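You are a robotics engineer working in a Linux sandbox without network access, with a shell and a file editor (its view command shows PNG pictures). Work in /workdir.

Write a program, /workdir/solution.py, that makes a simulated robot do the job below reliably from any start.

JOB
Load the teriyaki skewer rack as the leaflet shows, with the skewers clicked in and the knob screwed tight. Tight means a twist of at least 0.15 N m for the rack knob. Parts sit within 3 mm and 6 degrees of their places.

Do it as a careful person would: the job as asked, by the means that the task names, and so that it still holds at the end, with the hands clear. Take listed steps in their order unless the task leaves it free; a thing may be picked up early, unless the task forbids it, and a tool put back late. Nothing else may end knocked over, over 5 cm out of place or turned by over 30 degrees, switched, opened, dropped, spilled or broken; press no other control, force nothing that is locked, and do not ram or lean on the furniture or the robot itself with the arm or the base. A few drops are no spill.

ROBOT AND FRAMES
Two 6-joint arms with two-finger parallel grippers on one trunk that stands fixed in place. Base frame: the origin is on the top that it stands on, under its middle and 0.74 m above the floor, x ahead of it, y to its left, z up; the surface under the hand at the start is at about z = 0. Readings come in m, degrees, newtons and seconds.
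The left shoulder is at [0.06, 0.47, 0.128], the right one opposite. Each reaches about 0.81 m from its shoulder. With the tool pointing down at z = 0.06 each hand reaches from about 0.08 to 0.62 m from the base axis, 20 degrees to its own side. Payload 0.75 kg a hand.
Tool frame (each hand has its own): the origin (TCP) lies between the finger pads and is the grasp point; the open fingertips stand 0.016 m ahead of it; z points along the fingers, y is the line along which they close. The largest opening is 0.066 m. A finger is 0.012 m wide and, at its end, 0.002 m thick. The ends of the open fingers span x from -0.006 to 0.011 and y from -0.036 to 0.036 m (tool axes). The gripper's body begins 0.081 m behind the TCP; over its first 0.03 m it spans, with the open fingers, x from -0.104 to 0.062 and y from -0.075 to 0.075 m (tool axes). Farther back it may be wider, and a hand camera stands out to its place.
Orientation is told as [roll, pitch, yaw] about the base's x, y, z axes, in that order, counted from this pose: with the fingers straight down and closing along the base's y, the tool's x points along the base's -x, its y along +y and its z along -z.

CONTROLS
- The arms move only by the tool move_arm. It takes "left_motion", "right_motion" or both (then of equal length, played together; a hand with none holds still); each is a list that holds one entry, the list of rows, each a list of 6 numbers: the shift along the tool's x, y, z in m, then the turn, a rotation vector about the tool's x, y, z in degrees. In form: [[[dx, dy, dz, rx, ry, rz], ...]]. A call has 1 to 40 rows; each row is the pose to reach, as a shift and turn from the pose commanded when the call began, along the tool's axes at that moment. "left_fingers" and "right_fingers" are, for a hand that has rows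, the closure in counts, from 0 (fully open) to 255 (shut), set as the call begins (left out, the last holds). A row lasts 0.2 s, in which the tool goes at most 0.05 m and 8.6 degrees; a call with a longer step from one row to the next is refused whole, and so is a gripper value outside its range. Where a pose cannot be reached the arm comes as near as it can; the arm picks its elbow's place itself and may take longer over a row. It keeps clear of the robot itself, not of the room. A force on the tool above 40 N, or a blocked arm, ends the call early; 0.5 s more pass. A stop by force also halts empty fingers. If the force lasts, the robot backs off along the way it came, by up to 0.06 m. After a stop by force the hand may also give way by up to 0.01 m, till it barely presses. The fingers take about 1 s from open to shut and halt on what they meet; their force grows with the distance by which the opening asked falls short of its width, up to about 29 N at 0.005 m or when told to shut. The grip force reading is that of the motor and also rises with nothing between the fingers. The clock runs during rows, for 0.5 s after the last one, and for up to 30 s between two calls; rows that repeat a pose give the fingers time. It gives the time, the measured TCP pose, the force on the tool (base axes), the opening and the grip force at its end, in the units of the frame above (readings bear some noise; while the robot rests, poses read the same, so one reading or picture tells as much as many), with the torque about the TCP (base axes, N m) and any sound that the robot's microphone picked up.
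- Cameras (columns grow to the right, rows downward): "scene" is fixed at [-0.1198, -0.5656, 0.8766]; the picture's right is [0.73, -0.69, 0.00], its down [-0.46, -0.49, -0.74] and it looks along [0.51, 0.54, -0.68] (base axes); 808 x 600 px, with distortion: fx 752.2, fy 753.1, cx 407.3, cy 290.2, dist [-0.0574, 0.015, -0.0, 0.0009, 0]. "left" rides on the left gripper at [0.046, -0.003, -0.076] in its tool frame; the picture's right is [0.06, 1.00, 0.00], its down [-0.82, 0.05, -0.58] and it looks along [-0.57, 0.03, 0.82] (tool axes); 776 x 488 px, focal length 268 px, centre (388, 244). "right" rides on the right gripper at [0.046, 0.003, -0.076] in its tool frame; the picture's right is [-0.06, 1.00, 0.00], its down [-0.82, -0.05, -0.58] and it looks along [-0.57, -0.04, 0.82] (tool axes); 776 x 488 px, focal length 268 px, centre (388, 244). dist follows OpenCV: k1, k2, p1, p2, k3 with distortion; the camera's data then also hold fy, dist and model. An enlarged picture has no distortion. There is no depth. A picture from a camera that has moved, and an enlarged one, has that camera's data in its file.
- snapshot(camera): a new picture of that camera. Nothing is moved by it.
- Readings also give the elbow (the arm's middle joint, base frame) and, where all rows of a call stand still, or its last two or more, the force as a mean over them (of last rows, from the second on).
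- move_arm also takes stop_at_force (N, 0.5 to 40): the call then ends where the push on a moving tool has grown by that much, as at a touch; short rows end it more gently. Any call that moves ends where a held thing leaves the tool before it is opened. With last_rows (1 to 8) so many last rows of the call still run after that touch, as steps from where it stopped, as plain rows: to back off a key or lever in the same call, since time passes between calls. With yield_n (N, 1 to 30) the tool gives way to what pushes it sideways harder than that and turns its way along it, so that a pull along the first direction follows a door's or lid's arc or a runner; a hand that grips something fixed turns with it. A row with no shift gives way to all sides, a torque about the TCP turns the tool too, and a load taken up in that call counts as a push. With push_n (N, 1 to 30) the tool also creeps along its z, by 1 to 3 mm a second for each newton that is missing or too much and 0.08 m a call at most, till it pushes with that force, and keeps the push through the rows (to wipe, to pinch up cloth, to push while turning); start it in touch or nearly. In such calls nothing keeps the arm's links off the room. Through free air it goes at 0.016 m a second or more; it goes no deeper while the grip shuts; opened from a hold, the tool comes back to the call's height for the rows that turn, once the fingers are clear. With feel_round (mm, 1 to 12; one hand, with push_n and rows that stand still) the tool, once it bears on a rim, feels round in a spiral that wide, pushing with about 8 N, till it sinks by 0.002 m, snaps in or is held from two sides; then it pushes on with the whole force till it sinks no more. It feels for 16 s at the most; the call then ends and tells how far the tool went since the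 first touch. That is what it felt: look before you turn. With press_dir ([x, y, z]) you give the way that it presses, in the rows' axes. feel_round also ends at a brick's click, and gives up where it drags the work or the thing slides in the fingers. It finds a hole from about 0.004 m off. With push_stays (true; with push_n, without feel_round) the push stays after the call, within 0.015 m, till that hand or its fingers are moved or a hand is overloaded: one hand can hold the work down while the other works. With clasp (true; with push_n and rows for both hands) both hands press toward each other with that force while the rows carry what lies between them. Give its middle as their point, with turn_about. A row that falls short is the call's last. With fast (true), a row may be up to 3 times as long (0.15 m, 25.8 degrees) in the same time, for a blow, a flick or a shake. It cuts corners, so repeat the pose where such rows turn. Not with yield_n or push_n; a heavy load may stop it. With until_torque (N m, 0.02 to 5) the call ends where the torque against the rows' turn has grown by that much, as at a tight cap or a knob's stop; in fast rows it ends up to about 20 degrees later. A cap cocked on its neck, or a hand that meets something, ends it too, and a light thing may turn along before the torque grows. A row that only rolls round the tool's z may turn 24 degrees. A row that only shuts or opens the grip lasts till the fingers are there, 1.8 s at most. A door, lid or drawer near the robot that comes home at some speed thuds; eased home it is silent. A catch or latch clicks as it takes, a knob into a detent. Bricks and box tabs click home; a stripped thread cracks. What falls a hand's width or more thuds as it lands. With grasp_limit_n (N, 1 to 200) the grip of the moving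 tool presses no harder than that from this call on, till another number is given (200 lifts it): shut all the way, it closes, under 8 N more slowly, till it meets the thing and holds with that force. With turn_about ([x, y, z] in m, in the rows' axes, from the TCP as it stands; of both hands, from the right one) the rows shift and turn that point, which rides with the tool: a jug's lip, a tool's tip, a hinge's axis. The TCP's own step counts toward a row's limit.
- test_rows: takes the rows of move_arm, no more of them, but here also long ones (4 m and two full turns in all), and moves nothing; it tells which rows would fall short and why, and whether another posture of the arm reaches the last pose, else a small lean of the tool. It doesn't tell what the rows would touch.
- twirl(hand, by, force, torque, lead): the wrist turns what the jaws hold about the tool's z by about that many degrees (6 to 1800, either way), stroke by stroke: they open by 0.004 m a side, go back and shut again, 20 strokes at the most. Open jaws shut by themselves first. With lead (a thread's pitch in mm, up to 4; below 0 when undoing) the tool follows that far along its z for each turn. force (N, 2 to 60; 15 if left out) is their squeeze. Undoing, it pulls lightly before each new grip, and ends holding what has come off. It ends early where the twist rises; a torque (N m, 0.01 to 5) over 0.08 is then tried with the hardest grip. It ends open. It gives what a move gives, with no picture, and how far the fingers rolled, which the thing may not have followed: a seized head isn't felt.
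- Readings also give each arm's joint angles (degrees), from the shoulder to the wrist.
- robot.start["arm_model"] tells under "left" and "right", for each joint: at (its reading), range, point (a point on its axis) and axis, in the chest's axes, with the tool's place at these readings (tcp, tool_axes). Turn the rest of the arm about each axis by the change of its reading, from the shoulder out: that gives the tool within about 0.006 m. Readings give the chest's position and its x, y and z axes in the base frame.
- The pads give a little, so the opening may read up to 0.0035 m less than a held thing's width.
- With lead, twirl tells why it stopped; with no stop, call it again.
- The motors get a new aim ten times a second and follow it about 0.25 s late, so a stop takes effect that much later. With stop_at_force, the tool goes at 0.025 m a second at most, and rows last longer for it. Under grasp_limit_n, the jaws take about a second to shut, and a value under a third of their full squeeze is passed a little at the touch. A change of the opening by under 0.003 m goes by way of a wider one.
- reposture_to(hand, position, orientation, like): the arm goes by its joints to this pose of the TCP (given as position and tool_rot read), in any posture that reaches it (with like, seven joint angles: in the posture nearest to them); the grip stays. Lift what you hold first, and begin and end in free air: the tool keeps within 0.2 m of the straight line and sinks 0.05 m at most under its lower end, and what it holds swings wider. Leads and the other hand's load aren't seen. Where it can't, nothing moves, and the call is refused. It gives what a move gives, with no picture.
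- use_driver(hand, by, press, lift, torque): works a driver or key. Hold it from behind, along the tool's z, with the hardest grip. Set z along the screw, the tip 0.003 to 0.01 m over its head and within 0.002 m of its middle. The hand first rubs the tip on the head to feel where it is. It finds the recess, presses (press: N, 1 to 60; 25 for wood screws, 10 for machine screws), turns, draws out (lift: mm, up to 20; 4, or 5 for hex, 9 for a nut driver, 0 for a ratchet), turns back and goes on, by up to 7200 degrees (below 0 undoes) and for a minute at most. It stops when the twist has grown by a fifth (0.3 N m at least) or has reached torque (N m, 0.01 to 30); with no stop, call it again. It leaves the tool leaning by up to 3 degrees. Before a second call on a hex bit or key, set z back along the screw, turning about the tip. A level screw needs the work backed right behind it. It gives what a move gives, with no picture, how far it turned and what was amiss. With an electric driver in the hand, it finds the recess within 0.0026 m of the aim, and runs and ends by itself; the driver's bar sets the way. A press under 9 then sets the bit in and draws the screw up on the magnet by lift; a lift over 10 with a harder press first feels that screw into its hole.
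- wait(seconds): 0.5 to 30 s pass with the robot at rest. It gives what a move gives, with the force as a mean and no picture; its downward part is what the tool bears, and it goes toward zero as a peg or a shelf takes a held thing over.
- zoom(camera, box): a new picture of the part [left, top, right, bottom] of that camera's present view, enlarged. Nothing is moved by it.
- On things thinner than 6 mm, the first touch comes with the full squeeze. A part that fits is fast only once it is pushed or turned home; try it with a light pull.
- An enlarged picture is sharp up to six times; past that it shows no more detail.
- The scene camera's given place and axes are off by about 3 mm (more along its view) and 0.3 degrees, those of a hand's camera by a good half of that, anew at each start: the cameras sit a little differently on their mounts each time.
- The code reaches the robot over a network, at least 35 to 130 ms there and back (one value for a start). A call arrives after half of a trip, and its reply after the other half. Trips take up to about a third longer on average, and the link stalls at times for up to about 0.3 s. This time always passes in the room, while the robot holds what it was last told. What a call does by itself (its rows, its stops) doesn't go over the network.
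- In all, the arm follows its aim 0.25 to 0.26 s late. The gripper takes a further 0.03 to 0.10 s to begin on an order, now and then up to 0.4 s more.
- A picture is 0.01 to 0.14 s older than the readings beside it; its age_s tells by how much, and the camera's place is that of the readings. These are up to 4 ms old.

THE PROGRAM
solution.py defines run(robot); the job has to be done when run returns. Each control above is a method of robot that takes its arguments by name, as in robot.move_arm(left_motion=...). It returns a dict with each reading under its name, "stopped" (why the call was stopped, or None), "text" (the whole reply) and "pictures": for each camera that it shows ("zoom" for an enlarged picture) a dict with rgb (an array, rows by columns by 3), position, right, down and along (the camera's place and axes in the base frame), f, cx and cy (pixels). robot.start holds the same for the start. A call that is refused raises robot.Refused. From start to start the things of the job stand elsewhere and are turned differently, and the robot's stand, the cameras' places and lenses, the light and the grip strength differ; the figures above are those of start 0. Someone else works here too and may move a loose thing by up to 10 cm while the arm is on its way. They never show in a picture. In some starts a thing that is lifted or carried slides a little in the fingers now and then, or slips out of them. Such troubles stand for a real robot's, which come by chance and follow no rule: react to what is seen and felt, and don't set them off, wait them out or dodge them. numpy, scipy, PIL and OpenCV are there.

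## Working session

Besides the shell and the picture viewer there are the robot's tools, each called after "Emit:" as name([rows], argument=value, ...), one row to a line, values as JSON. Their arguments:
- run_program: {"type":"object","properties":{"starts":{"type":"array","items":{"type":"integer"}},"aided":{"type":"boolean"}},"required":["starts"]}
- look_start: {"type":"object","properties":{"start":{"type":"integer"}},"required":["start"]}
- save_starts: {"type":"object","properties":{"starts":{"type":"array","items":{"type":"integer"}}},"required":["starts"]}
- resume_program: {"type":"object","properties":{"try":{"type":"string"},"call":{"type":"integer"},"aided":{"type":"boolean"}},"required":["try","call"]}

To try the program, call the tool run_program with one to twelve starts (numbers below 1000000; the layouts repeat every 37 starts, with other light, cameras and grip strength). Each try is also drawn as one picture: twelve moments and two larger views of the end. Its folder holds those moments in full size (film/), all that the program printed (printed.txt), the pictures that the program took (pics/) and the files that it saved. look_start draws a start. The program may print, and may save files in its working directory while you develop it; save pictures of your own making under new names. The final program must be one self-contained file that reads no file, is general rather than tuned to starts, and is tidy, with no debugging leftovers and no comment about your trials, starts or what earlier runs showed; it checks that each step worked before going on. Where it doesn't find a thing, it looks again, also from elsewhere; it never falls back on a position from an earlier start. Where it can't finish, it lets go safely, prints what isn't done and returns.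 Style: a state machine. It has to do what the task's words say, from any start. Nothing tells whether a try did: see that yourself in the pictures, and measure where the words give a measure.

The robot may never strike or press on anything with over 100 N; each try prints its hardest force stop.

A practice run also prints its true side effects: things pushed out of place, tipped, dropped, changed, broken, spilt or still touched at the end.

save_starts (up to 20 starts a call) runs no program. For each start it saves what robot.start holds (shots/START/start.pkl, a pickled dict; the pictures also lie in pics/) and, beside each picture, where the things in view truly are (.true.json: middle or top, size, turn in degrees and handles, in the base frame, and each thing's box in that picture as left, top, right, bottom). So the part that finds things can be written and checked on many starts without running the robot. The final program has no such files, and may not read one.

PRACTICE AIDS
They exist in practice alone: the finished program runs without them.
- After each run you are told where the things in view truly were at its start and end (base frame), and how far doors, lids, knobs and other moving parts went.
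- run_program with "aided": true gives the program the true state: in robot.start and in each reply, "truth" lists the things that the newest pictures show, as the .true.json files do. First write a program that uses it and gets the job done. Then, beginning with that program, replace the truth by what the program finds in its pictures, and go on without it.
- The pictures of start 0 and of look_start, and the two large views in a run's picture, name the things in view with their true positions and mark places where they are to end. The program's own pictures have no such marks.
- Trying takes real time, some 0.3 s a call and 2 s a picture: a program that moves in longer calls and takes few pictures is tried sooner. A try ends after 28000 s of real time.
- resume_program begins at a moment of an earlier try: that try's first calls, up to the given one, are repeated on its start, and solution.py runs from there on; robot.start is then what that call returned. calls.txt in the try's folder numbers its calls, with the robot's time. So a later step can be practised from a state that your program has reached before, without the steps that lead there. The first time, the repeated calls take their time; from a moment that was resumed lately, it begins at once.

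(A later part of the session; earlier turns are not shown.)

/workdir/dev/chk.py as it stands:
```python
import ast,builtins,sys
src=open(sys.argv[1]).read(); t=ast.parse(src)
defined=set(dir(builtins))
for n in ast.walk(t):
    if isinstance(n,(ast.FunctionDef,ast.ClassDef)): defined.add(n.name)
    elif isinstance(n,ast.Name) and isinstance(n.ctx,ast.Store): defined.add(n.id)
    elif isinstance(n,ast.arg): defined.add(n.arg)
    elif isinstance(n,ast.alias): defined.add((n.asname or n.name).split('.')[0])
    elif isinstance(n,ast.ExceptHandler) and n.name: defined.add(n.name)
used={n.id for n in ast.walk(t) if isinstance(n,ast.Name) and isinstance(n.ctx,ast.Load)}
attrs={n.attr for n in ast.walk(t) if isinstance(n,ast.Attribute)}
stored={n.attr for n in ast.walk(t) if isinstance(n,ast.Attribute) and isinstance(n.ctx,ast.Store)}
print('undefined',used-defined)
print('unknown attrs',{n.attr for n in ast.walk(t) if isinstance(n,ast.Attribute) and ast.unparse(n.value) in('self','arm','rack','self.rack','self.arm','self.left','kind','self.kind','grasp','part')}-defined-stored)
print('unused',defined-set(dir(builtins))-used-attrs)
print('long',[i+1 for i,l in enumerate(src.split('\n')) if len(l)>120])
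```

View /workdir/pics/m1.png

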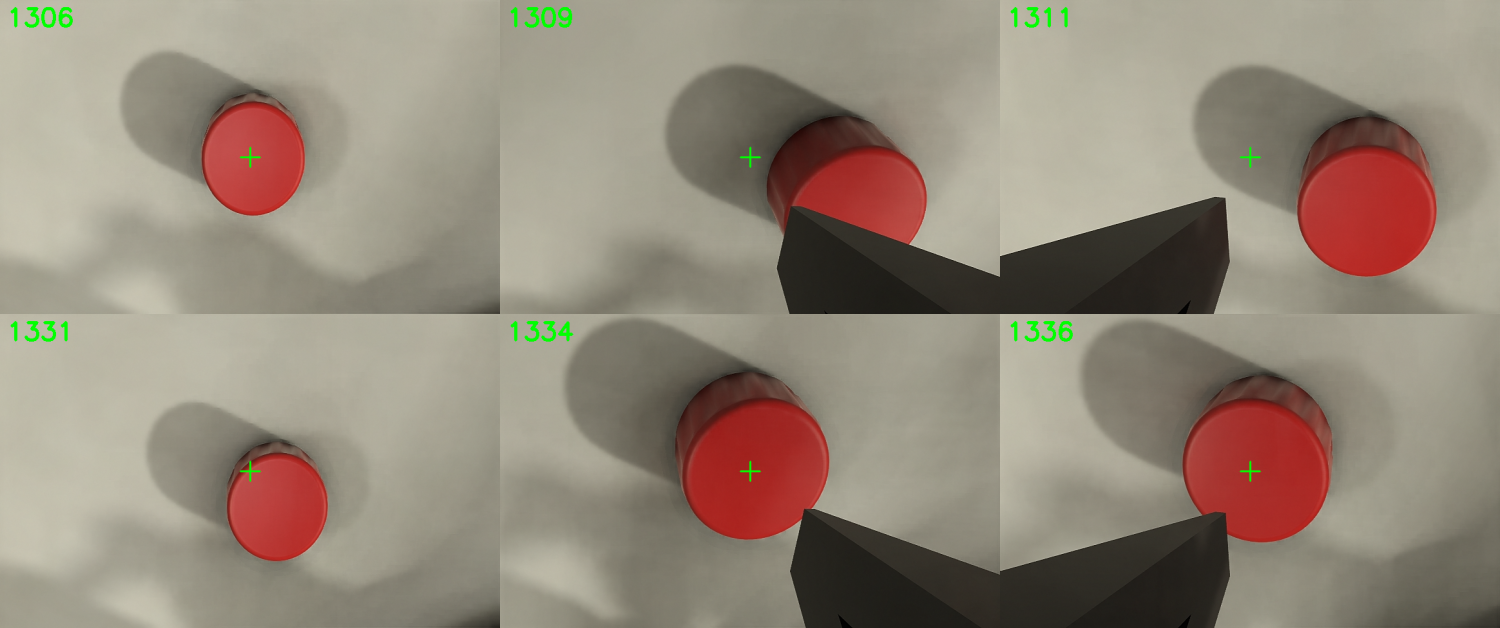

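```bash
cd /workdir; sed -n 81,110p solution.py; sed -n 181,240p solution.py; sed -n 360,393p solution.py; sed -n 515,567p solution.py; sed -n 577,600p solution.py;  sed -n 666,684p solution.py; sed -n 778,862p solution.py; sed -n 876,928p solution.py
```

```text
def camera_pose(picture):
    axes = np.array([picture["right"], picture["down"], picture["along"]]).T
    return np.array(picture["position"]), turn(turn_vector(axes))


class View:
    """A picture together with the pose of the camera that took it."""

    def __init__(self, picture, arm):
        self.rgb, self.cast, self.joints = np.asarray(picture["rgb"]), arm.cast, arm.joints
        self.focal = picture["f"]
        self.centre = np.array([picture["cx"], picture["cy"]]) - 0.5
        self.size = np.array(self.rgb.shape[1::-1])
        self.place((arm.tcp, arm.axes), arm.mount(arm.errors))

    def place(self, tool, mount):
        self.tcp, self.tool_axes = tool
        self.eye = self.tcp + self.tool_axes @ mount[0]
        self.axes = self.tool_axes @ mount[1]

    def project(self, points):
        local = (np.asarray(points) - self.eye) @ self.axes
        return local[..., :2] / np.maximum(local[..., 2:], 1e-3) * self.focal + self.centre

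    def holds(self, pixels):
        return ((pixels > 1) & (pixels < self.size - 2)).all(axis=-1)


# -------------------------------------------------------------------- arms

    def read(self, reply):
        side = self.side
        axes = Rotation.from_euler("xyz", reply[side + "_tool_rot"], degrees=True).as_matrix() @ TOOL_DOWN
        coarse = np.radians(np.delete(reply[side + "_joint angles"], 2)) * self.joint_signs
        self.joints = self.solve(np.array(reply[side + "_position"]), axes, coarse)
        self.tcp, self.axes = self.true_pose(self.joints, self.errors)
        self.gap = reply[side + "_finger_gap"]
        self.force = np.array(reply.get(side + "_mean force", reply[side + "_wrist_force"]))
        self.reply = reply

    def command_for(self, joints, lead=0.0):
        """The command that holds these joints up; a lead of +-1 also overcomes their friction."""
        tcp, _, points, hinges = self.chain(joints)
        levers = hinges @ np.cross(np.diff([points[1], points[2], points[4], tcp], axis=0), UP).T
        sag = np.radians((self.SOFTNESS * levers).sum(axis=1))
        return joints + sag + self.bias + lead * (self.STICTION + self.STICTION_BY_LOAD * np.abs(sag))

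    def rows(self, commands):
        origin, frame = self.chain(self.command)[:2]
        return {self.side + "_motion": [[
            np.r_[(pose[0] - origin) @ frame, np.degrees(turn_vector(frame.T @ pose[1]))].tolist()
            for pose in map(self.chain, commands)]]}

    def play(self, commands, gap=None, **options):
        if gap is not None:
            options[self.side + "_fingers"] = int(round(255 * (1 - min(gap / FULL_GAP, 1))))
        leap = np.reshape(self.rows(commands[:1])[self.side + "_motion"], (2, 3))
        count = int((np.linalg.norm(leap, axis=1) / self.ROW_LIMITS).max()) + 2
        commands = [*np.linspace(self.command, commands[0], count)[1:], *commands[1:]]
        for first in range(0, len(commands), 40):
            batch = commands[first:first + 40]
            self.read(self.robot.move_arm(**self.rows(batch), **options))
            self.command = batch[-1]
            lag = np.abs(self.command - self.command_for(self.joints)).max()
            if self.reply["stopped"] or ("out of reach" in self.reply["text"] and lag > 0.03):
                self.bias = np.zeros(6)
                self.command = self.joints if self.reply["stopped"] else self.command_for(self.joints)
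                raise Setback(self.reply["stopped"] or "the arm fell short")

    def way(self, poses, step=0.03):
        """Joint values from here along straight lines through true poses."""
        way = [self.joints]
        for position, axes in poses:
            origin, frame = self.true_pose(way[-1], self.errors)
            swing = turn_vector(frame.T @ axes)
            count = int(max(np.linalg.norm(position - origin) / step, np.degrees(np.linalg.norm(swing)) / 6.5)) + 1
            for part in np.arange(1, count + 1) / count:
                way.append(self.joints_for(origin + part * (position - origin), frame @ turn(part * swing), way[-1]))
        return way

    def move(self, *poses, step=0.03, learn=0.3, **options):
        """Goes through true poses and learns a share of the miss that is left at the end."""
        way = self.way(poses, step)
        lead, commands = np.zeros(6), [self.command_for(self.joints)] if len(way) > 3 else []
        for before, joints in zip(way, way[1:]):
            lead = np.clip(lead + 5 * (joints - before) / self.STICTION, -1, 1)
            commands.append(self.command_for(joints, lead))
        self.play(commands + commands[-1:], **options)
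        self.bias = np.clip(self.bias + learn * np.clip(way[-1] - self.joints, -0.02, 0.02), -0.05, 0.05)

    def grip(self, gap, **options):
        """Sets the fingers and waits until they have come to rest."""
        with contextlib.suppress(Setback):
            self.play([self.command_for(self.joints)], gap, **options)
        for _ in range(4):
            before = self.gap
            self.read(self.robot.wait(seconds=0.5))
            if abs(self.gap - before) < 0.0005:
                return

    def view_of(self, picture):
        """Places a picture by the pose that comes with it, since the arm creeps after a move."""
        eye, axes = camera_pose(picture)
        axes = axes @ self.told_mount[1].T
        self.joints = self.solve(eye - axes @ self.told_mount[0], axes, self.joints)
        self.tcp, self.axes = self.true_pose(self.joints, self.errors)
        return View(picture, self)

    def look(self):
        return self.view_of(self.robot.snapshot(camera=self.side)["pictures"][self.side])

    def look_closely(self, points, margin):
        """An enlarged picture that holds the points with a margin (m) around them."""
        whole = View(self.robot.start["pictures"][self.side], self)
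        offsets = margin * np.r_[np.eye(3), -np.eye(3)] @ whole.axes.T
        pixels = whole.project(np.reshape(points, (-1, 1, 3)) + offsets).reshape(-1, 2)
        low, high = pixels.min(axis=0), pixels.max(axis=0)
        half = whole.size / 2 * np.clip(((high - low) / whole.size).max(), 1 / 6, 1.0)
        middle = np.clip((low + high) / 2, half, whole.size - half)
        box = [int(round(edge)) for edge in np.r_[middle - half, middle + half]]
        return self.view_of(self.robot.zoom(camera=self.side, box=box)["pictures"]["zoom"])


# ------------------------------------------------------------- calibration
class Kind(NamedTuple):
    """A sort of thing. Its mark is the middle of its top face, or of the ferrule of a skewer."""
    name: str
    level: float            # of the mark over the table, where it is laid out
    height: float           # of the mark over the thing's own foot
    radius: float
    rings: tuple            # circular edges as (radius, depth under the mark)
    surround: tuple = ()    # more of them, which show only before it is picked up
    hues: tuple = None      # range of hue in degrees, and least saturation
    outline: tuple = ()     # (radius, height) from the foot to the top
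    hold: float = 0.0       # height of the TCP over the mark in the grip
    opening: float = 0.058
    squeeze: float = 16.0
    gaps: tuple = (0.026, 0.05)
    tilts: tuple = (15, 23, 30)


SKEWER = Kind("skewer", 0.025, 0.018, 0.003, ((0.0058, 0),), ((0.0068, 0.002),), (22, 60, 0.15),
              hold=0.124, opening=0.022, squeeze=200, gaps=(0.0015, 0.006), tilts=(15, 21, 26))
CHICKEN = Kind("chicken", 0.032, 0.024, 0.021, ((0.0041, 0.0005), (0.0055, -0.0015)), (), (2, 24, 0.15),
               ((0.015, 0), (0.0185, 0.005), (0.0185, 0.019), (0.015, 0.024)), hold=-0.003)
MUSHROOM = Kind("mushroom", 0.032, 0.022, 0.022, ((0.0041, 0),), ((0.0212, 0.013),), (25, 38, 0.2),
                ((0.0165, 0), (0.0212, 0.007), (0.0205, 0.013), (0.011, 0.022)), hold=-0.003)
PINEAPPLE = Kind("pineapple", 0.026, 0.016, 0.021, ((0.0039, 0.0017),), ((0.0058, 0),), (42, 68, 0.12),
                 ((0.019, 0), (0.019, 0.016)), hold=0.0035)
BROCCOLI = Kind("broccoli", 0.045, 0.035, 0.021, ((0.004, 0),), (), (86, 135, 0.16),
                ((0.01, 0), (0.0195, 0.019), (0.017, 0.028), (0.008, 0.036)), hold=-0.005)
SPIDER = Kind("spider", 0.016, 0.016, 0.012, ((0.004, 0), (0.012, 0)),
              hold=0.0095, opening=0.04, squeeze=200, gaps=(0.019, 0.027), tilts=(0, 12, 22))
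KNOB = Kind("knob", 0.022, 0.022, 0.015, ((0.0145, 0),), (), (-15, 8, 0.3), ((0.0148, 0), (0.0148, 0.022)),
            hold=0.001, opening=0.045, squeeze=200, gaps=(0.025, 0.032), tilts=(0, 12, 22))
FOODS = (CHICKEN, MUSHROOM, PINEAPPLE, BROCCOLI)
PARTS = (SKEWER, *FOODS, SPIDER, KNOB)

TRAY = Kind("rack", 0.03, 0.03, 0.1, ((0.1, 0.004), (0.0952, 0.004), (0.088, 0.02)))
SOCKET = Kind("socket", 0.03, 0.02, 0.014, ((0.008, 0), (0.0133, 0)))
FERRULE = SKEWER._replace(surround=(), hues=None)
BARE_FERRULE = FERRULE._replace(surround=((0.006, SKEWER.height),))
KNOB_HOLE = Kind("hole", 0.022, 0.022, 0.004, ((0.0038, 0),))
GILLS = Kind("gills", 0.032, 0.022, 0.016, ((0.006, 0), (0.0152, 0)))
STUD = Kind("stud", 0.189, 0.029, 0.003, ((0.0021, 0),))
EYELET = Kind("eyelet", 0.007, 0.007, 0.01, ((0.0039, 0), (0.0093, 0)))
STALK_HUES = (56, 82, 0.12)
RESTING_SLOPE = 0.62    # of the axis of a broccoli that rests on its crown and its stalk, at the most
EASEL_LEAN = 0.577
SEAT_CIRCLE = 0.058
SEAT_BEARINGS = np.array([-60.0, 180.0, 60.0])
ROD_RADIUS = 0.0023
ROD_LENGTH = 0.151
STUD_TOP = 0.159
HUB_TOP = 0.1465


class Plan:
    """A square piece of a picture, redrawn as if it lay on a level plane seen from above."""

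    def __init__(self, view, middle, half, grain):
        self.middle, self.grain = np.asarray(middle, float), grain
        self.reach = int(half / grain)
        steps = np.arange(-self.reach, self.reach + 1) * grain
        self.x, self.y = np.meshgrid(steps, steps)
        pixels = view.project(self.middle + np.dstack([self.x, self.y, 0 * self.x])).astype(np.float32)
        self.seen = view.holds(pixels)
        smooth = cv2.GaussianBlur(view.rgb.astype(np.float32), (0, 0), 0.35 * grain / grain_at(view, self.middle))
        self.rgb = cv2.remap(smooth, pixels, None, cv2.INTER_LINEAR, borderMode=cv2.BORDER_REPLICATE)

    def peaks(self, score, within, least=-1.0):
        """The local best places of a score map within a distance of the middle, the best first."""
        tops = (score == cv2.dilate(score, np.ones((5, 5)))) & (np.hypot(self.x, self.y) <= within) & self.seen
        cells = np.argwhere(tops & (score > least))
        for row, column in cells[np.argsort(-score[tuple(cells.T)])]:
            shifts = [(a - c) / min(2 * (a + c - 2 * b), -1e-9)
                      for a, b, c in (score[row, column - 1:column + 2], score[row - 1:row + 2, column])]
            offset = (np.array([column, row]) + shifts - self.reach) * self.grain
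            yield self.middle + np.r_[offset, 0], float(score[row, column])


def find_all(view, kind, middle, within, least=-1.0):
    """Marks of a kind on the level of the middle, as (place, score), the best first."""
    rings = kind.rings + kind.surround
    span = max([radius for radius, _ in rings] + [0.012])
    grain = max(0.8 * grain_at(view, middle), span / 110, within / 320, 0.0002)
    plans = {depth: Plan(view, middle - depth * UP, within + span + 6 * grain, grain)
             for depth in {0} | {depth for _, depth in rings}}
    score = np.mean([ring_score(plans[depth], radius) for radius, depth in rings], axis=0)
    if kind.name == BROCCOLI.name:
        score = crown_score(plans[0], view.cast, score)
    if kind.hues:
        score = score * colour_score(plans[0], kind.hues, max(span - 0.003, 0.012), view.cast)
    return plans[0].peaks(score, within, least)


def find(view, kind, middle, within):
    return next(find_all(view, kind, middle, within), (middle, 0.0))


def colour_layers(kind, rgb):
    """Where the colours of a kind's lowest bands show, if they differ, and last where that of the rest shows."""
    rest = within_hues(rgb, kind.hues)
    if kind is MUSHROOM:
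        pale = np.minimum(rgb.min(axis=-1) / 40 - 2, 10 * rgb.min(axis=-1) / (rgb.max(axis=-1) + 1) - 6).clip(0, 1)
        return [np.float32(pale), np.float32(within_hues(rgb, (20, 52, 0.15)) * (1 - pale))]
    return [within_hues(rgb, STALK_HUES) * (1 - rest)] * 2 + [rest] if kind is BROCCOLI else [rest]


def find_blobs(view, kind, middle, within):
    """Patches of a kind's colour and size. Wood looks like a mushroom, so that only its underside counts."""
    plan = Plan(view, middle, within + 0.04, 0.002)
    layers = colour_layers(kind, plan.rgb / view.cast)
    if kind is MUSHROOM:
        inner, outer = (layers[0] * plan.seen, 0.006, 0.012), (1 - cv2.dilate(layers[1], None), 0.018, 0.02)
    else:
        inner, outer = (np.max(layers, axis=0) * plan.seen, 0, 0.013), (np.max(layers, axis=0), 0.023, 0.031)
    score = mean_round(*inner, plan.grain) - mean_round(*outer, plan.grain)
    return plan.peaks(cv2.GaussianBlur(score, (0, 0), 1.0), within, 0.68 if kind is MUSHROOM else 0.5)


def skin(kind):
    """Patches of a part's surface round its centre: places, normals times areas, and bands of the outline."""
    outline = np.array([(0, 0), *kind.outline, (0, kind.outline[-1][1])])
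    patches = []
    for number, (start, span) in enumerate(zip(outline, np.diff(outline, axis=0))):
        count = int(np.linalg.norm(span) / 0.005) + 1
        for row, angle in itertools.product(range(count), range(0, 360, 20)):
            radius, height = start + (row + 0.5) / count * span
            out = toward(angle + 10 * row)
            patches.append((radius * out + (height - kind.height / 2) * UP,
                            (span[1] * out - span[0] * UP) / count * radius * np.radians(20), number))
    return map(np.array, zip(*patches))


def fit_body(kind, views, guess, hiders):
    """The centre and axis with which a part's shape best covers its colours, and the share covered."""
    places, normals, bands = skin(kind)
    maps = []
    for view in views:
        blur, clear = 0.0008 / grain_at(view, guess), np.ones(view.rgb.shape[:2])
        for ball in hiders:
            cv2.circle(clear, view.project(ball[:3]).astype(int), int(ball[3] / grain_at(view, ball[:3])), 0, -1)
        layers = colour_layers(kind, cv2.GaussianBlur(view.rgb / view.cast, (0, 0), blur))
        maps.append(np.array([clear * cv2.GaussianBlur(2 * layer - 1, (0, 0), 1.5 * blur) for layer in layers]))

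    def cover(poses):
        across = unit(np.cross(poses[:, 3:], [0.6, 0.8, 1e-3]))
        frames = np.stack([across, np.cross(poses[:, 3:], across), poses[:, 3:]], axis=1)
        points, facing, covered, whole = poses[:, None, :3] + places @ frames, normals @ frames, 0, 0
        for view, layers in zip(views, maps):
            rays = (view.eye - points) / np.linalg.norm(view.eye - guess)
            areas = (facing * rays).sum(axis=-1).clip(0) / np.linalg.norm(rays, axis=-1) ** 3
            x, y = np.moveaxis(np.clip(view.project(points) + 0.5, 0, view.size - 1).astype(int), -1, 0)
            covered += (areas * layers[np.minimum(bands, len(layers) - 1), y, x]).sum(axis=1)
            whole += areas.sum(axis=1)
        return covered / len(views), covered / whole

    chance, poses = np.random.default_rng(0), np.tile(np.r_[guess, UP], (30, 1))
    for spread in 0.85 ** np.arange(22):
        steps = spread * chance.normal(size=(210, 6)) * [0.008, 0.008, 0.008, 1.2, 1.2, 1.2]
        poses = np.r_[poses, np.repeat(poses, 7, axis=0) + steps]
        poses[:, 2], poses[:, 3:] = poses[:, 2].clip(0.004, 0.05), unit(poses[:, 3:])
        covered, share = cover(poses)
        unlikely = (poses[:, 5] + 0.7).clip(0) if kind is MUSHROOM else -3e-5 * poses[:, 5]
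        best = np.argsort(((poses[:, :3] - guess) ** 2).sum(axis=1) / 8 + unlikely - covered)[:30]
        poses = poses[best]
    return poses[0, :3], poses[0, 3:], share[best[0]]


def shows_underside(kind, views, mark):
    """Whether a knob shows its hole, or a mushroom its gills, which are much paler than its rim."""
    if kind is not MUSHROOM:
        return kind is KNOB and find(views[0], KNOB_HOLE, mark, 0.002)[1] > 0.25
    evidence = []
    for view in views:
        plan = Plan(view, mark, kind.radius, 0.0005)
        saturation = cv2.cvtColor(np.float32(plan.rgb / view.cast), cv2.COLOR_RGB2HSV)[..., 1]
        inside, rim = (np.median(saturation[np.abs(np.hypot(plan.x, plan.y) - radius) < half])
                       for radius, half in ((0.0095, 0.0025), (0.018, 0.001)))
        evidence.append(find(view, GILLS, mark, 0.003)[1] - inside / max(rim, 0.01))
    return np.mean(evidence) > -0.03


def rod_over(view, ferrule):
def spot_parts(view, middle, within):
    """The loose parts in a view, the clearest first."""
    candidates = []
    for kind in PARTS:
        for place, score in itertools.islice(find_all(view, kind, at_height(middle, kind.level), within, 0.28), 8):
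            yaw, support = find_spokes(view, place) if kind is SPIDER else (0.0, 1.0)
            if kind is SKEWER:
                support = 2 * rod_over(view, place) - 0.25
            if support > 0.28:
                candidates.append((min(score, support), Sighting(kind, place, yaw)))
        if kind.outline:
            candidates += [(score - 1, Sighting(kind, place + kind.height / 2 * UP, fallen=True))
                           for place, score in find_blobs(view, kind, at_height(middle, 0.022), within)]
    parts = []
    for _, part in sorted(candidates, key=lambda candidate: -candidate[0]):
        if all(apart(part.mark, other.mark) > 0.025 for other in parts):
            parts.append(part)
    return parts


def colour_cast(views):
    """The tint that the light and the camera give to grey things."""
    pixels = np.concatenate([view.rgb[:160:4, ::4].reshape(-1, 3) for view in views]).astype(float)
    peak = pixels.max(axis=1)
    grey = pixels[(pixels.min(axis=1) > 0.72 * peak) & (peak > 50) & (peak < 235)]
    return np.median(grey / grey.mean(axis=1, keepdims=True), axis=0) if len(grey) else np.ones(3)


def measure(kind, views, guess, within):
    """The place of a mark in space, from views taken side by side."""
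    least, kind = 0.43 if kind is BROCCOLI else 0.2, kind._replace(hues=None)
    guess = max((guess + rise * UP for rise in (0, -0.008, 0.008)),
                key=lambda level: sum(find(view, kind, level, within)[1] for view in views))
    for _ in range(2):
        places, scores = zip(*(find(view, kind, guess, within) for view in views))
        eyes = np.array([view.eye for view in views])
        rays = unit(np.array(places) - eyes)
        place = meet(eyes, rays)[0]
        miss = np.linalg.norm(np.cross(place - eyes, rays), axis=1).max()
        if min(scores) < least or miss > 0.0015 or abs(place[2] - guess[2]) > 0.02:
            raise Setback(f"the {kind.name} cannot be measured")
        guess = place
    return guess


def appearances(kind, view, guess):
    """How a standing part may look. A ferrule shows the rim of its hole, or its own foot, or neither."""
    if kind is not SKEWER:
        return [kind]
    sunk, bare = (find(view, looks._replace(hues=None), guess, 0.016)[1] for looks in (SKEWER, BARE_FERRULE))
    return [SKEWER if sunk > 1.4 * bare else BARE_FERRULE, FERRULE]
```

```bash
cd /workdir; sed -n 1103,1122p solution.py; sed -n 1160,1300p solution.py; sed -n 1809,1843p solution.py; ls dev | head -150; cat dev/build.sh dev/final.sh
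```

```text
class Grasp(NamedTuple):
    """A way to hold a part."""
    heading: float
    tilt: float
    hold: float
    lean: float = 0.0       # the change of tilt that sets the part upright

    @property
    def axes(self):
        return attitude(self.heading, self.tilt)

    def pose(self, mark, rise=0.0):
        return mark + (self.hold + rise) * UP, self.axes

    def viewpoints(self, mark):
        tcp, axes = self.pose(mark)
        return [(tcp + axes @ [0, side * (0.026 + 0.15 * self.hold), -0.06], axes) for side in (-1, 1)]


def rescue_grasps(part, axis, radial):
    "left": [(0.25, 0.42, 0.30, -10, 0, 0), (0.36, 0.44, 0.30, -15, 0, 0), (0.34, 0.33, 0.28, 0, -50, 0),
             (0.22, 0.30, 0.26, 10, 20, 0), (0.22, 0.22, 0.24, 25, 50, 0), (0.30, 0.20, 0.30, -15, 0, 0),
             (0.30, 0.17, 0.26, 0, 40, 20), (0.30, 0.17, 0.26, 0, 40, -20), (0.33, 0.15, 0.25, 0, 130, 0),
             (0.33, 0.15, 0.25, 0, 70, 0), (0.28, 0.05, 0.24, 15, 50, 0), (0.25, 0.07, 0.24, 0, -20, 0)],
    "right": [(0.28, -0.40, 0.28, 0, 0, 0), (0.22, -0.30, 0.26, 15, -40, 0), (0.30, -0.25, 0.28, -15, 0, 0),
              (0.30, -0.17, 0.26, 0, -40, 20), (0.30, -0.17, 0.26, 0, -40, -20), (0.33, -0.15, 0.25, 0, -130, 0),
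              (0.33, -0.12, 0.25, 0, -70, 0), (0.28, -0.05, 0.24, 20, -40, 0), (0.28, -0.12, 0.24, 0, 20, 0)]}
SURVEYS = {
    "left": [(0.21, 0.12), (0.37, 0.13), (0.42, 0.30), (0.48, 0.45), (0.31, 0.45), (0.2, 0.43), (0.24, 0.31)],
    "right": [(0.25, -0.04), (0.39, -0.04), (0.39, -0.19), (0.25, -0.19)]}
OUTSKIRTS = {"left": [(0.1, 0.25), (0.1, 0.05)], "right": [(0.11, -0.15)]}

# What the hands keep off, as balls: the neighbouring workplaces on both sides, and the robot's mast.
KEEP_OFF = ([np.r_[x, y, 0.02, 0.05] for x in np.arange(0.2, 0.55, 0.04) for y in (-0.33, 0.63)]
            + [np.r_[0, 0, z, 0.065 if z < 0.1 else 0.03] for z in np.arange(0.02, 0.3, 0.03)])


class Job:
    """The state machine. Each state does one stage, checks it, and returns the next state."""

    def __init__(self, robot):
        self.left, self.right = Arm(robot, "left"), Arm(robot, "right")
        self.arm = self.left
        self.rack = Rack(self.left)
        self.steps = [(kind, seat) for kind in LAYERS for seat in range(3)] + [(SPIDER, None), (KNOB, None)]
        self.sightings, self.laid_out, self.easel = [], [], []
        self.doubted, self.unsearched = [], []
        self.part = self.grasp = self.held = self.troubled = None
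        self.twists, self.turned = [WRIST_FRICTION] * 8, 0
        self.setbacks = 0

    @property
    def kind(self):
        return self.steps[0][0]

    @property
    def seat(self):
        return self.steps[0][1]

    # ---- helpers

    def use(self, arm):
        """Only one arm is out at a time."""
        if arm is not self.arm:
            self.park()
        self.arm = arm
        return arm

    def park(self):
        self.arm.travel(self.arm.shoulder + [0.22, 0, 0], attitude(0), 0.29)

    def scan(self, place, within, aside=0.0):
        """Looks at a place and renews what is known of the things round it."""
        place = at_height(place, 0.025)
        self.arm.watch(place, aside=aside, height=SURVEY_HEIGHT)
        view = self.arm.look_closely(place, within)
        self.record(view, place, within + 0.02)
        if self.rack.centre is None:
            centre, score = find(view, TRAY, at_height(place, TRAY.level), within + 0.02)
            least = 0.35 if self.rack.seats is None and not self.setbacks else 0.23
            self.rack.centre = centre if score > least else None

    def record(self, view, place, within):
        seen = spot_parts(view, place, within)
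        if self.kind is SKEWER and self.setbacks:
            for part in spot_stray_skewers(view, place, within):
                seen += [part] if all(apart(part.mark, other.mark) > 0.02 for other in seen) else []
        seen = [part for part in seen if self.is_loose(part, view)]
        self.sightings = seen + [old for old in self.sightings if apart(old.mark, place) > within / 2 and all(
            apart(old.mark, new.mark) > 0.03 or (old.kind is SKEWER and old.fallen != new.fallen) for new in seen)]

    def hidden(self, place, view):
        balls = np.reshape(self.rack.hiders() + self.easel, (-1, 4))
        return (off_segment(balls[:, :3], view.eye, place) < balls[:, 3] + 0.002).any()

    def is_loose(self, part, view):
        """Tells loose parts from what is on the rack or the leaflet, the block's holes, and colours farther off."""
        holes = [other.mark for other in self.laid_out if other.kind is SKEWER]
        in_hole = any(apart(part.mark, hole) < 0.015 for hole in holes) and (part.fallen or part.kind is not SKEWER)
        far_off = part.fallen and not (0.03 < part.mark[0] < 0.53 and -0.28 < part.mark[1] < 0.55)
        return not (in_hole or far_off or self.hidden(part.mark, view))

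    def astray(self, part):
        return part.fallen or all(apart(part.mark, other.mark) > 0.03
                                  for other in self.laid_out if other.kind is part.kind)

    def needed(self):
        return sum(kind is self.kind for kind, _ in self.steps)

    def doubts(self, part):
        """How often a part at this place has been tried in vain."""
        return sum(apart(part.mark, place) < 0.025 for place in self.doubted)

    def none_missing(self):
        return sum(not self.doubts(part) for part in self.loose_parts()) >= self.needed()

    def loose_parts(self):
        """Sighted parts of the kind that is due. One that has gone astray comes first, else the handiest."""
        taken = [seat for seat, load in zip(self.rack.seats, self.rack.loads) if load]
        parts = [part for part in self.sightings
                 if part.kind is self.kind and (part.fallen or all(apart(part.mark, seat) > 0.02 for seat in taken))]
        missing = sum(not self.astray(part) for part in parts) < self.needed() and self.setbacks < PATIENCE / 2
        home = self.rack.centre if self.kind is SKEWER else self.left.shoulder
        return sorted(parts, key=lambda part: (self.doubts(part), self.astray(part) != missing, apart(part.mark, home)))

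    def take_on(self, part):
        """Makes a part the one in work; it counts as unseen until it is set down or sighted again."""
        self.part, self.sightings = part, [other for other in self.sightings if other is not part]

    def arms_for(self, place):
        """The arms that may reach a place, the better one first."""
        arms = [arm for arm, reach in ((self.left, 0.58), (self.right, 0.68)) if apart(place, arm.shoulder) < reach]
        return (arms if apart(place, self.left.shoulder) < 0.5 or place[1] > 0.02 else arms[::-1]) or [self.left]

    def balls(self, *more):
        """All known obstacles but the part in work."""
        block = [np.r_[at_height(part.mark, 0), SKEWER.level] for part in self.laid_out
                 if part.kind is SKEWER and part.mark[2] > SKEWER.height + 0.003]
        balls = self.rack.balls() + self.easel + block + list(more)
        for kind, mark, _, fallen in self.sightings:
            if apart(mark, self.part.mark) > 0.02 or fallen != self.part.fallen:
                balls += column(mark, ROD_LENGTH if kind is SKEWER and not fallen else 0.001, kind.radius)
        return np.array(balls)

    def plan_grasp(self):
        """A grasp with which the left arm can take the part to the rack; setbacks vary the heading."""
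        arm, kind, mark, balls = self.left, self.kind, self.part.mark, self.balls()
        radial = arm.heading_to(mark)
        spins = wrap(self.part.yaw + SEAT_BEARINGS - radial) if kind is SPIDER else SPINS
        for tilt in kind.tilts:
            if arm.reaches(*Grasp(radial, tilt, kind.hold).pose(mark, 0.05)) and self.plan_delivery(tilt):
                for spin in sorted(spins, key=lambda spin: abs(spin - (0, 0, 50, -50)[self.setbacks % 4])):
                    grasp = Grasp(radial + spin, tilt, kind.hold)
                    poses = grasp.viewpoints(mark) + [grasp.pose(mark, 0.05), grasp.pose(mark)]
                    if arm.can_take(arm.route(*poses[0]) + poses, kind.opening, balls):
                        return grasp
        return None

    def free_spots(self):
        """Level places handy to the left arm: where food has lain, or on the bare table."""
        food = [part.mark - part.kind.height * UP for part in self.laid_out if part.kind in FOODS]
    def next_step(self):
        kind, seat = self.steps.pop(0)
        if seat is not None:
            self.rack.loads[seat].append(kind)
        self.setbacks, self.doubted, self.unsearched = 0, [], []
        return self.choose_part if self.steps else self.finish

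    def recover(self):
        """Sets down what is still held; then the rack and the parts are sighted afresh."""
        self.troubled, self.unsearched = self.arm.tcp, []
        if self.held is not None and not self.rack.capped:
            self.arm.grip(0)
            if self.arm.gap > min(self.kind.gaps[0], 0.01) and self.setbacks < PATIENCE + 2:
                self.put_down()
        self.let_go()
        return self.calibrate_arms if self.setbacks < PATIENCE else self.finish

    def finish(self):
        self.park()
        return None


def run(robot):
    job = Job(robot)
    state = job.start
    while state and job.setbacks < PATIENCE + 3:
        try:
            state = state()
        except (Setback, robot.Refused, ValueError, cv2.error) as trouble:
            print(f"{state.__name__}: {trouble}")
            job.setbacks += 1
            state = job.recover
    if job.steps:
        job.arm.grip(FULL_GAP)
        print("Not done:", ", ".join(kind.name for kind, _ in job.steps))
__pycache__
_lib.py
ba.py
ba_003_start0_left.pkl
ba_003_start1_left.pkl
ba_003_start2_left.pkl
ba_003_start4_left.pkl
ba_004_start1_left.pkl
ba_004_start4_left.pkl
ba_004_start5_left.pkl
build.sh
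chk.py
cols.pkl
d_log.py
e.py
e1.py
e10.py
e11.py
e12.py
e13.py
e14.py
e15.py
e2.py
e20.py
e21.py
e22.py
e23.py
e3.py
e4.py
e5.py
e6.py
e7.py
e8.py
e9.py
e_head0.py
ed.py
fallen.pkl
final.py
final.sh
final_038.py
fit1.py
fit2.py
fk.py
lg.py
marks.pkl
mont.py
o.sh
p1_arm.py
p2_vision.py
p3_task.py
pl.py
pm.py
rz.py
sagfit.py
sagfit2.py
show.py
sv.py
t1.py
t10.py
t11.py
t12.py
t13.py
t14.py
t15.py
t16.py
t17.py
t18.py
t19.py
t2.py
t20.py
t21.py
t22.py
t23.py
t24.py
t25.py
t26.py
t27.py
t28.py
t29.py
t3.py
t30.py
t31.py
t32.py
t33.py
t34.py
t35.py
t36.py
t37.py
t38.py
t39.pkl
t39.py
t4.py
t40.py
t41.py
t42.py
t43.py
t44.py
t45.pkl
t45.py
t46.py
t47.py
t48.pkl
t48.py
t49.py
t5.py
t50.py
t51.pkl
t51.py
t52.py
t53.py
t54.py
t55.py
t56.py
t57.py
t58.py
t59.pkl
t59.py
t6.py
t60.py
t61.py
t62.py
t7.py
t8.py
t9.py
tools.py
vw.py
x.py
x_core.py
#!/bin/bash
# usage: build.sh [run call] ; extra python lines in $X
cd /workdir/dev
cat p1_arm.py p2_vision.py p3_task.py d_log.py > ../solution.py
if [ -n "$1" ]; then echo "RESUME=$(grep "^$2 " ../runs/$1/states.txt | tail -1 | cut -d' ' -f2-)" >> ../solution.py; fi
echo -e "$X" >> ../solution.py
python -m py_compile ../solution.py
#!/bin/bash
cd /workdir/dev
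cat p1_arm.py p2_vision.py p3_task.py | grep -vE '^\s*note\(|# note$' > final.py
python -m py_compile final.py && python chk.py final.py
```

```bash
cd /workdir; cat dev/vw.py; cat dev/d_log.py; sed -n 111,180p solution.py; sed -n 450,513p solution.py; sed -n 1479,1501p solution.py; ls shots | head -50
```

```text
import pickle, glob, os, sys
from mont import mont
_src=''.join(open('/workdir/dev/'+f).read() for f in ('p1_arm.py','p2_vision.py','p3_task.py') if os.path.exists('/workdir/dev/'+f))
open('/workdir/dev/_lib.py','w').write(_src+'\ndef note(*a):\n    if VERB: print(*a)\nVERB=[]\n')
from _lib import *
np.set_printoptions(precision=2,suppress=True,linewidth=170)
class LV(View):
    def __init__(s): pass
    @property
    def rgb(s):
        if '_rgb' not in s.__dict__: s._rgb=np.ascontiguousarray(cv2.imread(s.file)[:,:,::-1])
        return s._rgb
def pk(fn):
    f=open(fn,'rb'); L=[]
    while True:
        try: L.append(pickle.load(f))
        except Exception: return L
def views(run):
    run='/workdir/runs/'+run
    files=sorted(glob.glob(run+'/pics/*.png'),key=lambda s:int(os.path.basename(s).split('_')[0]))
    files=[x for x in files if not os.path.basename(x).startswith('000_')]
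    ns=[n for n,name,kw,d,dt in pk(run+'/log.pkl') if name in('zoom','snapshot')]
    if len(files)!=len(ns): print('warning',len(files),len(ns))
    fm=dict(zip(ns,files[max(0,len(files)-len(ns)):]));V=[]
    for d in pk(run+'/views.pkl'):
        v=LV();v.__dict__.update(d);v.file=fm.get(d['n']);V.append(v)
    return V
def fake(v):
    a=Arm.__new__(Arm);a.shoulder=np.array([.06,.47 if v.side=='left' else -.47,.128]);a.nominal_mount=v.nominal;return a
def replace(v,e):
    a=fake(v);v.place(a.true_pose(v.joints,e),a.mount(e))
def plan(v,c,half,z,px):
    g=np.arange(-half,half,px);X,Y=np.meshgrid(c[0]+g,c[1]-g)
    return cv2.remap(v.rgb,v.project(np.dstack([X,Y,0*X+z])).astype(np.float32),None,cv2.INTER_CUBIC)[:,:,::-1].copy()
def bgr(v): return v.rgb[:,:,::-1].copy()
def dots(im,px,col=(0,255,0),r=1):
    for p in np.reshape(px,(-1,2)):
        if np.abs(p).max()<1e4: cv2.circle(im,tuple(int(x) for x in np.round(p*16)),int(r*16),col,-1 if r<3 else 1,cv2.LINE_AA,4)
import re,json
def tour_views(run):
    V=views(run)[:21];fn=f'/workdir/runs/{run}/err.pkl'
    if not os.path.exists(fn):
        E={}
        for side in('left','right'):
            W=[v for v in V if v.side==side];a=fake(W[0]);a.errors=np.zeros(15);a.read=lambda r:0;a.reply=0
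            calibrate(a,W,[v.joints for v in W]);E[side]=a.errors
        pickle.dump(E,open(fn,'wb'))
    E=pickle.load(open(fn,'rb'))
    for v in V: replace(v,E[v.side])
    return V
def truth(run):
    s=int(run.split('start')[1])%37;T={}
    for f in glob.glob(f'/workdir/shots/{s}/pics/*.true.json'):
        d=json.load(open(f))
        for t in (d if isinstance(d,list) else d['things']):
            if 'centre' in t: T[tuple(np.round(t['centre'],3))]=t['name']
    return [(n,np.array(p)) for p,n in T.items()]
TOURS=[os.path.basename(r) for r in sorted(glob.glob('/workdir/runs/005_*')+glob.glob('/workdir/runs/016_*'))]
def casts(V):
    for side in('left','right'):
        W=[v for v in V if v.side==side]
        if not W: continue
        c=colour_cast([v for v in W if v.focal<270][:9] or W[:9])
        for v in W: v.cast=c
    return V


import pickle, time, builtins, sys, traceback, io
np.set_printoptions(precision=2,suppress=True,linewidth=200)
_out=open('out.txt','w')
class Log:
    me=None
    def __init__(s,robot):
        s.r=robot; s.start=robot.start; s.Refused=robot.Refused; s.n=0; Log.me=s; s.clock=0
        s.f=open('log.pkl','wb'); s.put('start',{},robot.start,0)
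    def put(s,name,kw,rep,dt):
        d={k:v for k,v in rep.items() if k!='pictures'}
        d['pictures']={c:{k:v for k,v in p.items() if k!='rgb'} for c,p in rep.get('pictures',{}).items()}
        pickle.dump((s.n,name,kw,d,dt),s.f); s.f.flush(); s.n+=1; s.clock=rep.get('clock',s.clock); s.truth=rep.get('truth')
        if name not in('zoom','snapshot','test_rows','start'):
            x=[l for l in rep['text'].split('\n') if not l.startswith(('left_','right_','chest','clock','stops so far','left joints allow','right joints allow'))]
            if x or rep['stopped']: note('  >>',name,rep['stopped'],x)
    def __getattr__(s,name):
        def f(**kw):
            t=time.time(); rep=getattr(s.r,name)(**kw); s.put(name,kw,rep,time.time()-t); return rep
        return f
def note(*a): builtins.print('[%d]'%(Log.me.n-1),*a,file=_out,flush=True)
def print(*a): note('!!',*a); builtins.print(*a)
_vf=open('views.pkl','wb')
def _wrap(fn):
    def g(self,*a,**k):
        v=fn(self,*a,**k); d=dict(v.__dict__); d.pop('rgb'); d['n']=Log.me.n-1; d['side']=self.side; d['errors']=self.errors; d['gap']=self.gap;d['nominal']=self.nominal_mount
        d['by']=sys._getframe(1).f_code.co_name; d['args']=a; d['kind']=_now[0]; d['state']=_now[1]
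        T=Log.me.truth
        if T and d['by']=='look_round':
            t=min([t for t in T if 'centre' in t],key=lambda t:np.linalg.norm(t['centre']-a[0]));note('   truth',t['name'],np.array(t['centre'])*1e3,'tilt',t.get('tilt'))
        if T and d['by'] in('look_at_held','thread','take_up','draw_out','put_down'):
            t=min([t for t in T if 'centre' in t],key=lambda t:np.linalg.norm(t['centre']-self.tcp));note('   truth',t['name'],np.array(t['centre'])*1e3,(t['centre']-self.tcp)@attitude(bearing(self.axes[:,1])-90)*1e3,'tilt',t.get('tilt'),'yaw',round(wrap(t['yaw']-bearing(self.axes[:,1]))))
        pickle.dump(d,_vf); _vf.flush(); return v
    return g
Arm.look=_wrap(Arm.look); Arm.look_closely=_wrap(Arm.look_closely)
_now=['','']
def _state(job):
    r=job.rack
    return dict(arms={a.side:dict(errors=a.errors.tolist(),cast=a.cast.tolist(),bias=a.bias.tolist(),command=a.command.tolist(),told=[m.tolist() for m in a.told_mount]) for a in (job.left,job.right)},
        arm=job.arm.side,left=len(job.steps),**{k:[(s.kind.name,s.mark.tolist(),float(s.yaw),bool(s.fallen)) for s in getattr(job,k)] for k in('sightings','laid_out')},
        rack=dict(centre=r.centre.tolist(),seats=r.seats.tolist(),stud=r.stud.tolist()),yaw=float(r.yaw),easel=np.round(job.easel,4).tolist())
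def _restore(job,S):
    K={k.name:k for k in PARTS}
    for a in (job.left,job.right):
        d=S['arms'][a.side]
        for k in ('errors','cast','bias','command'): setattr(a,k,np.array(d[k]))
        a.told_mount=tuple(np.array(m) for m in d['told']); a.nominal_mount=a.nominal_mount[0],a.told_mount[1]; a.read(a.reply)
    job.arm=getattr(job,S['arm'])
    while len(job.steps)>S['left']: job.next_step()
    job.rack.braced=S['left']<2
    for k in('sightings','laid_out'): setattr(job,k,[Sighting(K[n],np.array(m),y,f) for n,m,y,f in S[k]])
    for k,v in S['rack'].items(): setattr(job.rack,k,np.array(v))
    job.rack.yaw=S['yaw']; job.easel=list(np.array(S['easel']))
RESUME=None; STOP_AT=0; HOOK=None
def run(robot):
    if 'left_position' not in robot.start: robot.start.update(robot.wait(seconds=.5))
    robot=Log(robot)
    for c in ('left','right'):
        if c not in robot.start['pictures']: robot.start['pictures'][c]=robot.snapshot(camera=c)['pictures'][c]
    job=Job(robot); state=job.start; t0=time.time(); sf=open('states.txt','w')
    if RESUME: _restore(job,RESUME); state=job.choose_part
    if HOOK: state=HOOK(job) or state
    while state and job.setbacks<PATIENCE+3:
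        _now[:]=job.kind.name if job.steps else '',state.__name__
        if state.__name__=='choose_part':
            note('=====',len(job.steps),_now[0],job.seat,'setbacks',job.setbacks,'clock',robot.clock,'real',round(time.time()-t0))
            builtins.print(robot.n-1,_state(job),file=sf,flush=True)
            if len(job.steps)<=STOP_AT: break
        if state.__name__ in('search','inspect','put_down','recover','sight_rack'): note('--',state.__name__)
        try: state=state()
        except (Setback,robot.Refused) as trouble:
            print(f"{state.__name__}: {trouble}"); job.setbacks+=1; state=job.recover
        except Exception:
            note('!! EXC',traceback.format_exc().replace('\n',' | ')[-600:]); job.setbacks+=3; state=job.recover
    note('END',len(job.steps),'clock',robot.clock,'real',round(time.time()-t0))
class Arm:
    """One arm, moved in true coordinates through its calibrated joint offsets."""

    STICTION = np.radians([0.28, 0.22, 0.5, 0.17, 0.1, 0.3])
    STICTION_BY_LOAD = np.array([0, 0.41, 0, 0, 0.3, 0])
    SOFTNESS = np.array([[0, 0, 0], [3.3, 1.7, 1.3], [0, 2.3, 0], [0, 0, 2.05], [0, 0, 2.05], [0, 0, 0]])
    SPAN = 0.592            # from the shoulder to the wrist, at the most
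    BENDS = (0.35, 2.08)    # of the wrist, between its lock and its end
    ROW_LIMITS = (0.048, 8.3)
    STIFFNESS = 2300.0      # N/m, downward, with the hand over the rack
    FINGER_BOXES = np.array([[[-min(14 - 0.31 * z, 28), 0, z - 6], [min(16 - 0.27 * z, 28), min(11 - 0.46 * z, 28), z]]
                             for z in range(16, -73, -6)]) / 1000
    BODY_BOXES = np.array([[[-34, 0, -110], [34, 77, -73]], [[0, 0, -95], [63, 12, -70]],
                           [[-116, 0, -200], [30, 30, -92]]]) / 1000

    def __init__(self, robot, side):
        self.robot, self.side = robot, side
        sign = 1.0 if side == "left" else -1.0
        self.shoulder = np.array([0.06, 0.47 * sign, 0.128])
        self.joint_signs = np.array([-sign, 1, 1, -sign, 1, -sign])
        self.errors = np.zeros(15)
        self.read(robot.start)
        eye, axes = camera_pose(robot.start["pictures"][side])
        self.told_mount = (eye - self.tcp) @ self.axes, self.axes.T @ axes
        self.nominal_mount = np.array([0.0464, -0.0028 * sign, -0.0761]), self.told_mount[1]
        self.bias = np.zeros(6)
        self.command = self.command_for(self.joints)
        self.cast = np.ones(3)

    def chain(self, joints):
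        """TCP, tool axes, and a point on each joint's axis with that axis."""
        links = ([0, 0, 0], [0.06, 0, 0.3], [0, 0, 0.3], [0, 0, 0], [0, 0, 0], [0, 0, 0.1997])
        point, frame, points, axes = self.shoulder, np.eye(3), [], []
        for angle, index, link in zip(joints, (2, 1, 1, 2, 1, 2), links):
            points.append(point)
            axes.append(frame[:, index])
            frame = frame @ turn(np.eye(3)[index] * angle)
            point = point + frame @ link
        return point, frame, np.array(points), np.array(axes)

    def solve(self, position, axes, seed):
        joints = np.array(seed)
        for _ in range(40):
            tcp, frame, points, hinges = self.chain(joints)
            miss = np.r_[position - tcp, turn_vector(axes @ frame.T)]
            if np.abs(miss).max() < 1e-6:
                break
            jacobian = np.r_[np.cross(hinges, tcp - points).T, hinges.T]
            step = np.linalg.solve(jacobian.T @ jacobian + 1e-5 * np.eye(6), jacobian.T @ miss)
            joints += step * min(1.0, 0.4 / np.abs(step).max())
        return joints

    def joint_error(self, joints, errors):
        """Zero offsets plus the bending of shoulder, elbow and wrist under the arm's weight."""
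        tcp, _, points, hinges = self.chain(joints)
        lever = np.einsum("ij,ij->i", hinges, np.cross((points[4] + tcp) / 2 - points, -UP))
        error = errors[:6].copy()
        error[[1, 2, 4]] += lever[[1, 2, 4]] * errors[12:15]
        return error

    def true_pose(self, joints, errors):
        return self.chain(joints + self.joint_error(joints, errors))[:2]

    def mount(self, errors):
        return self.nominal_mount[0] + errors[6:9], turn(errors[9:12]) @ self.nominal_mount[1]

    def joints_for(self, position, axes, seed):
        true = self.solve(position, axes, seed)
        return true - self.joint_error(true, self.errors)

def calibrate(arm, views):
    """Bundle adjustment of the arm's errors; returns a point for each sighting that agrees with the result."""
    points, sightings = [], []
    for track in find_tracks(views):
        eyes = np.array([views[i].eye for i, _ in track])
        rays = np.array([unit(views[i].axes @ np.r_[seen, 1.0]) for i, seen in track])
        point, firmness = meet(eyes, rays)
        if firmness > 0.01 and ((point - eyes) * rays).sum(axis=1).min() > 0.08:
            sightings += [(i, len(points), seen) for i, seen in track]
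            points.append(point)
    if len(points) < 30:
        return []
    points = np.array(points)
    view_of, point_of, seen = (np.array(column) for column in zip(*sightings))
    count, size = len(views), len(arm.errors)
    spread = np.r_[0.001, 0.008, 0.008, 0.06, 0.03, 0.06, [0.002] * 3, [0.005] * 3, 0.01, 0.01, 0.02,
                   np.tile([0.00015] * 3 + [0.0007] * 3, count)]
    state = np.r_[arm.errors, np.zeros(6 * count)]

    def cameras(values):
        for view, slack in zip(views, values[size:].reshape(-1, 6)):
            tcp, axes = arm.true_pose(view.joints, values)
            view.place((tcp + slack[:3], turn(slack[3:]) @ axes), arm.mount(values))
        return np.array([view.eye for view in views]), np.array([view.axes for view in views])

    def gather(index, values, length):
        total = np.zeros((length,) + values.shape[1:])
        np.add.at(total, index, values)
        return total

    for step in range(20):
        eyes, axes = cameras(state)
        if step % 10 == 0:
            nudged = [cameras(state + 1e-5 * nudge) for nudge in np.eye(len(state))]
            by_state = np.array([np.c_[e - eyes, turn_vector(a @ axes.transpose(0, 2, 1))].ravel()
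                                 for e, a in nudged]).T / 1e-5
        offset = points[point_of] - eyes[view_of]
        local = np.einsum("kij,ki->kj", axes[view_of], offset)
        miss = (local[:, :2] / local[:, 2:] - seen) * views[0].focal
        by_local = np.concatenate([np.tile(np.eye(2), (len(local), 1, 1)), -local[:, :2, None] / local[:, 2:, None]], 2)
        by_point = views[0].focal / local[:, 2:, None] * by_local @ axes[view_of].transpose(0, 2, 1)
        by_camera = np.concatenate([-by_point, np.cross(by_point, offset[:, None])], axis=2)
        weight = (10 / (1 + (miss ** 2).sum(axis=1) / max(0.5, 10 * 0.7 ** step) ** 2))[:, None, None]
        point_t, camera_t = weight * by_point.transpose(0, 2, 1), weight * by_camera.transpose(0, 2, 1)
        inverse = np.linalg.inv(gather(point_of, point_t @ by_point, len(points)) + 100 * np.eye(3))
        point_slope = gather(point_of, point_t @ miss[..., None], len(points))
        mixed = np.zeros((len(points), count, 6, 3))
        mixed[point_of, view_of] = camera_t @ by_point
        mixed = mixed.reshape(len(points), -1, 3)
        reduced = (block_diag(*gather(view_of, camera_t @ by_camera, count))
                   - np.tensordot(mixed @ inverse, mixed, ([0, 2], [0, 2])))
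        slope = (gather(view_of, camera_t @ miss[..., None], count).ravel()
                 - (mixed @ inverse @ point_slope).sum(axis=0).ravel())
        change = -np.linalg.solve(by_state.T @ reduced @ by_state + np.diag(spread ** -2),
                                  by_state.T @ slope + state / spread ** 2)
        points -= (inverse @ (point_slope + (by_state @ change @ mixed)[..., None]))[..., 0]
        state += change
    cameras(state)
    arm.errors = state[:size]
    arm.read(arm.reply)
    return points[point_of[np.linalg.norm(miss, axis=1) < 0.8]]


# ------------------------------------------------------------------- parts
    def start(self):
        for arm in (self.left, self.right):
            arm.travel(arm.tcp, arm.axes, 0.3)
        return self.calibrate_arms

    def calibrate_arms(self):
        for arm in (self.right, self.left):
            if arm.errors.any():
                continue
            views = []
            for *position, tilt, spin, roll in TOURS[self.use(arm).side]:
                arm.move((position, attitude(arm.heading_to(position), tilt, spin, roll)))
                views.append(arm.look())
            points = calibrate(arm, views)
            if len(points) < 60:
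                arm.errors = np.zeros_like(arm.errors)
                raise Setback("the camera shows too little to calibrate the arm")
            arm.cast, self.easel = colour_cast(views), easel_balls(points)
            for place in SURVEYS[arm.side]:
                self.scan(place, 0.12)
            self.laid_out = [part for part in self.sightings if not part.fallen]
        return self.sight_rack

0
1
10
1000
1001
1002
1003
1004
1005
1006
1007
1008
1009
1010
1011
1012
1013
1014
1015
1016
1017
1018
1019
1020
1021
1022
1023
1024
1025
1026
1027
1028
1029
1030
1031
1032
1033
1034
1036
1037
1038
1039
1040
1041
1042
1043
1044
1045
1046
1047
```

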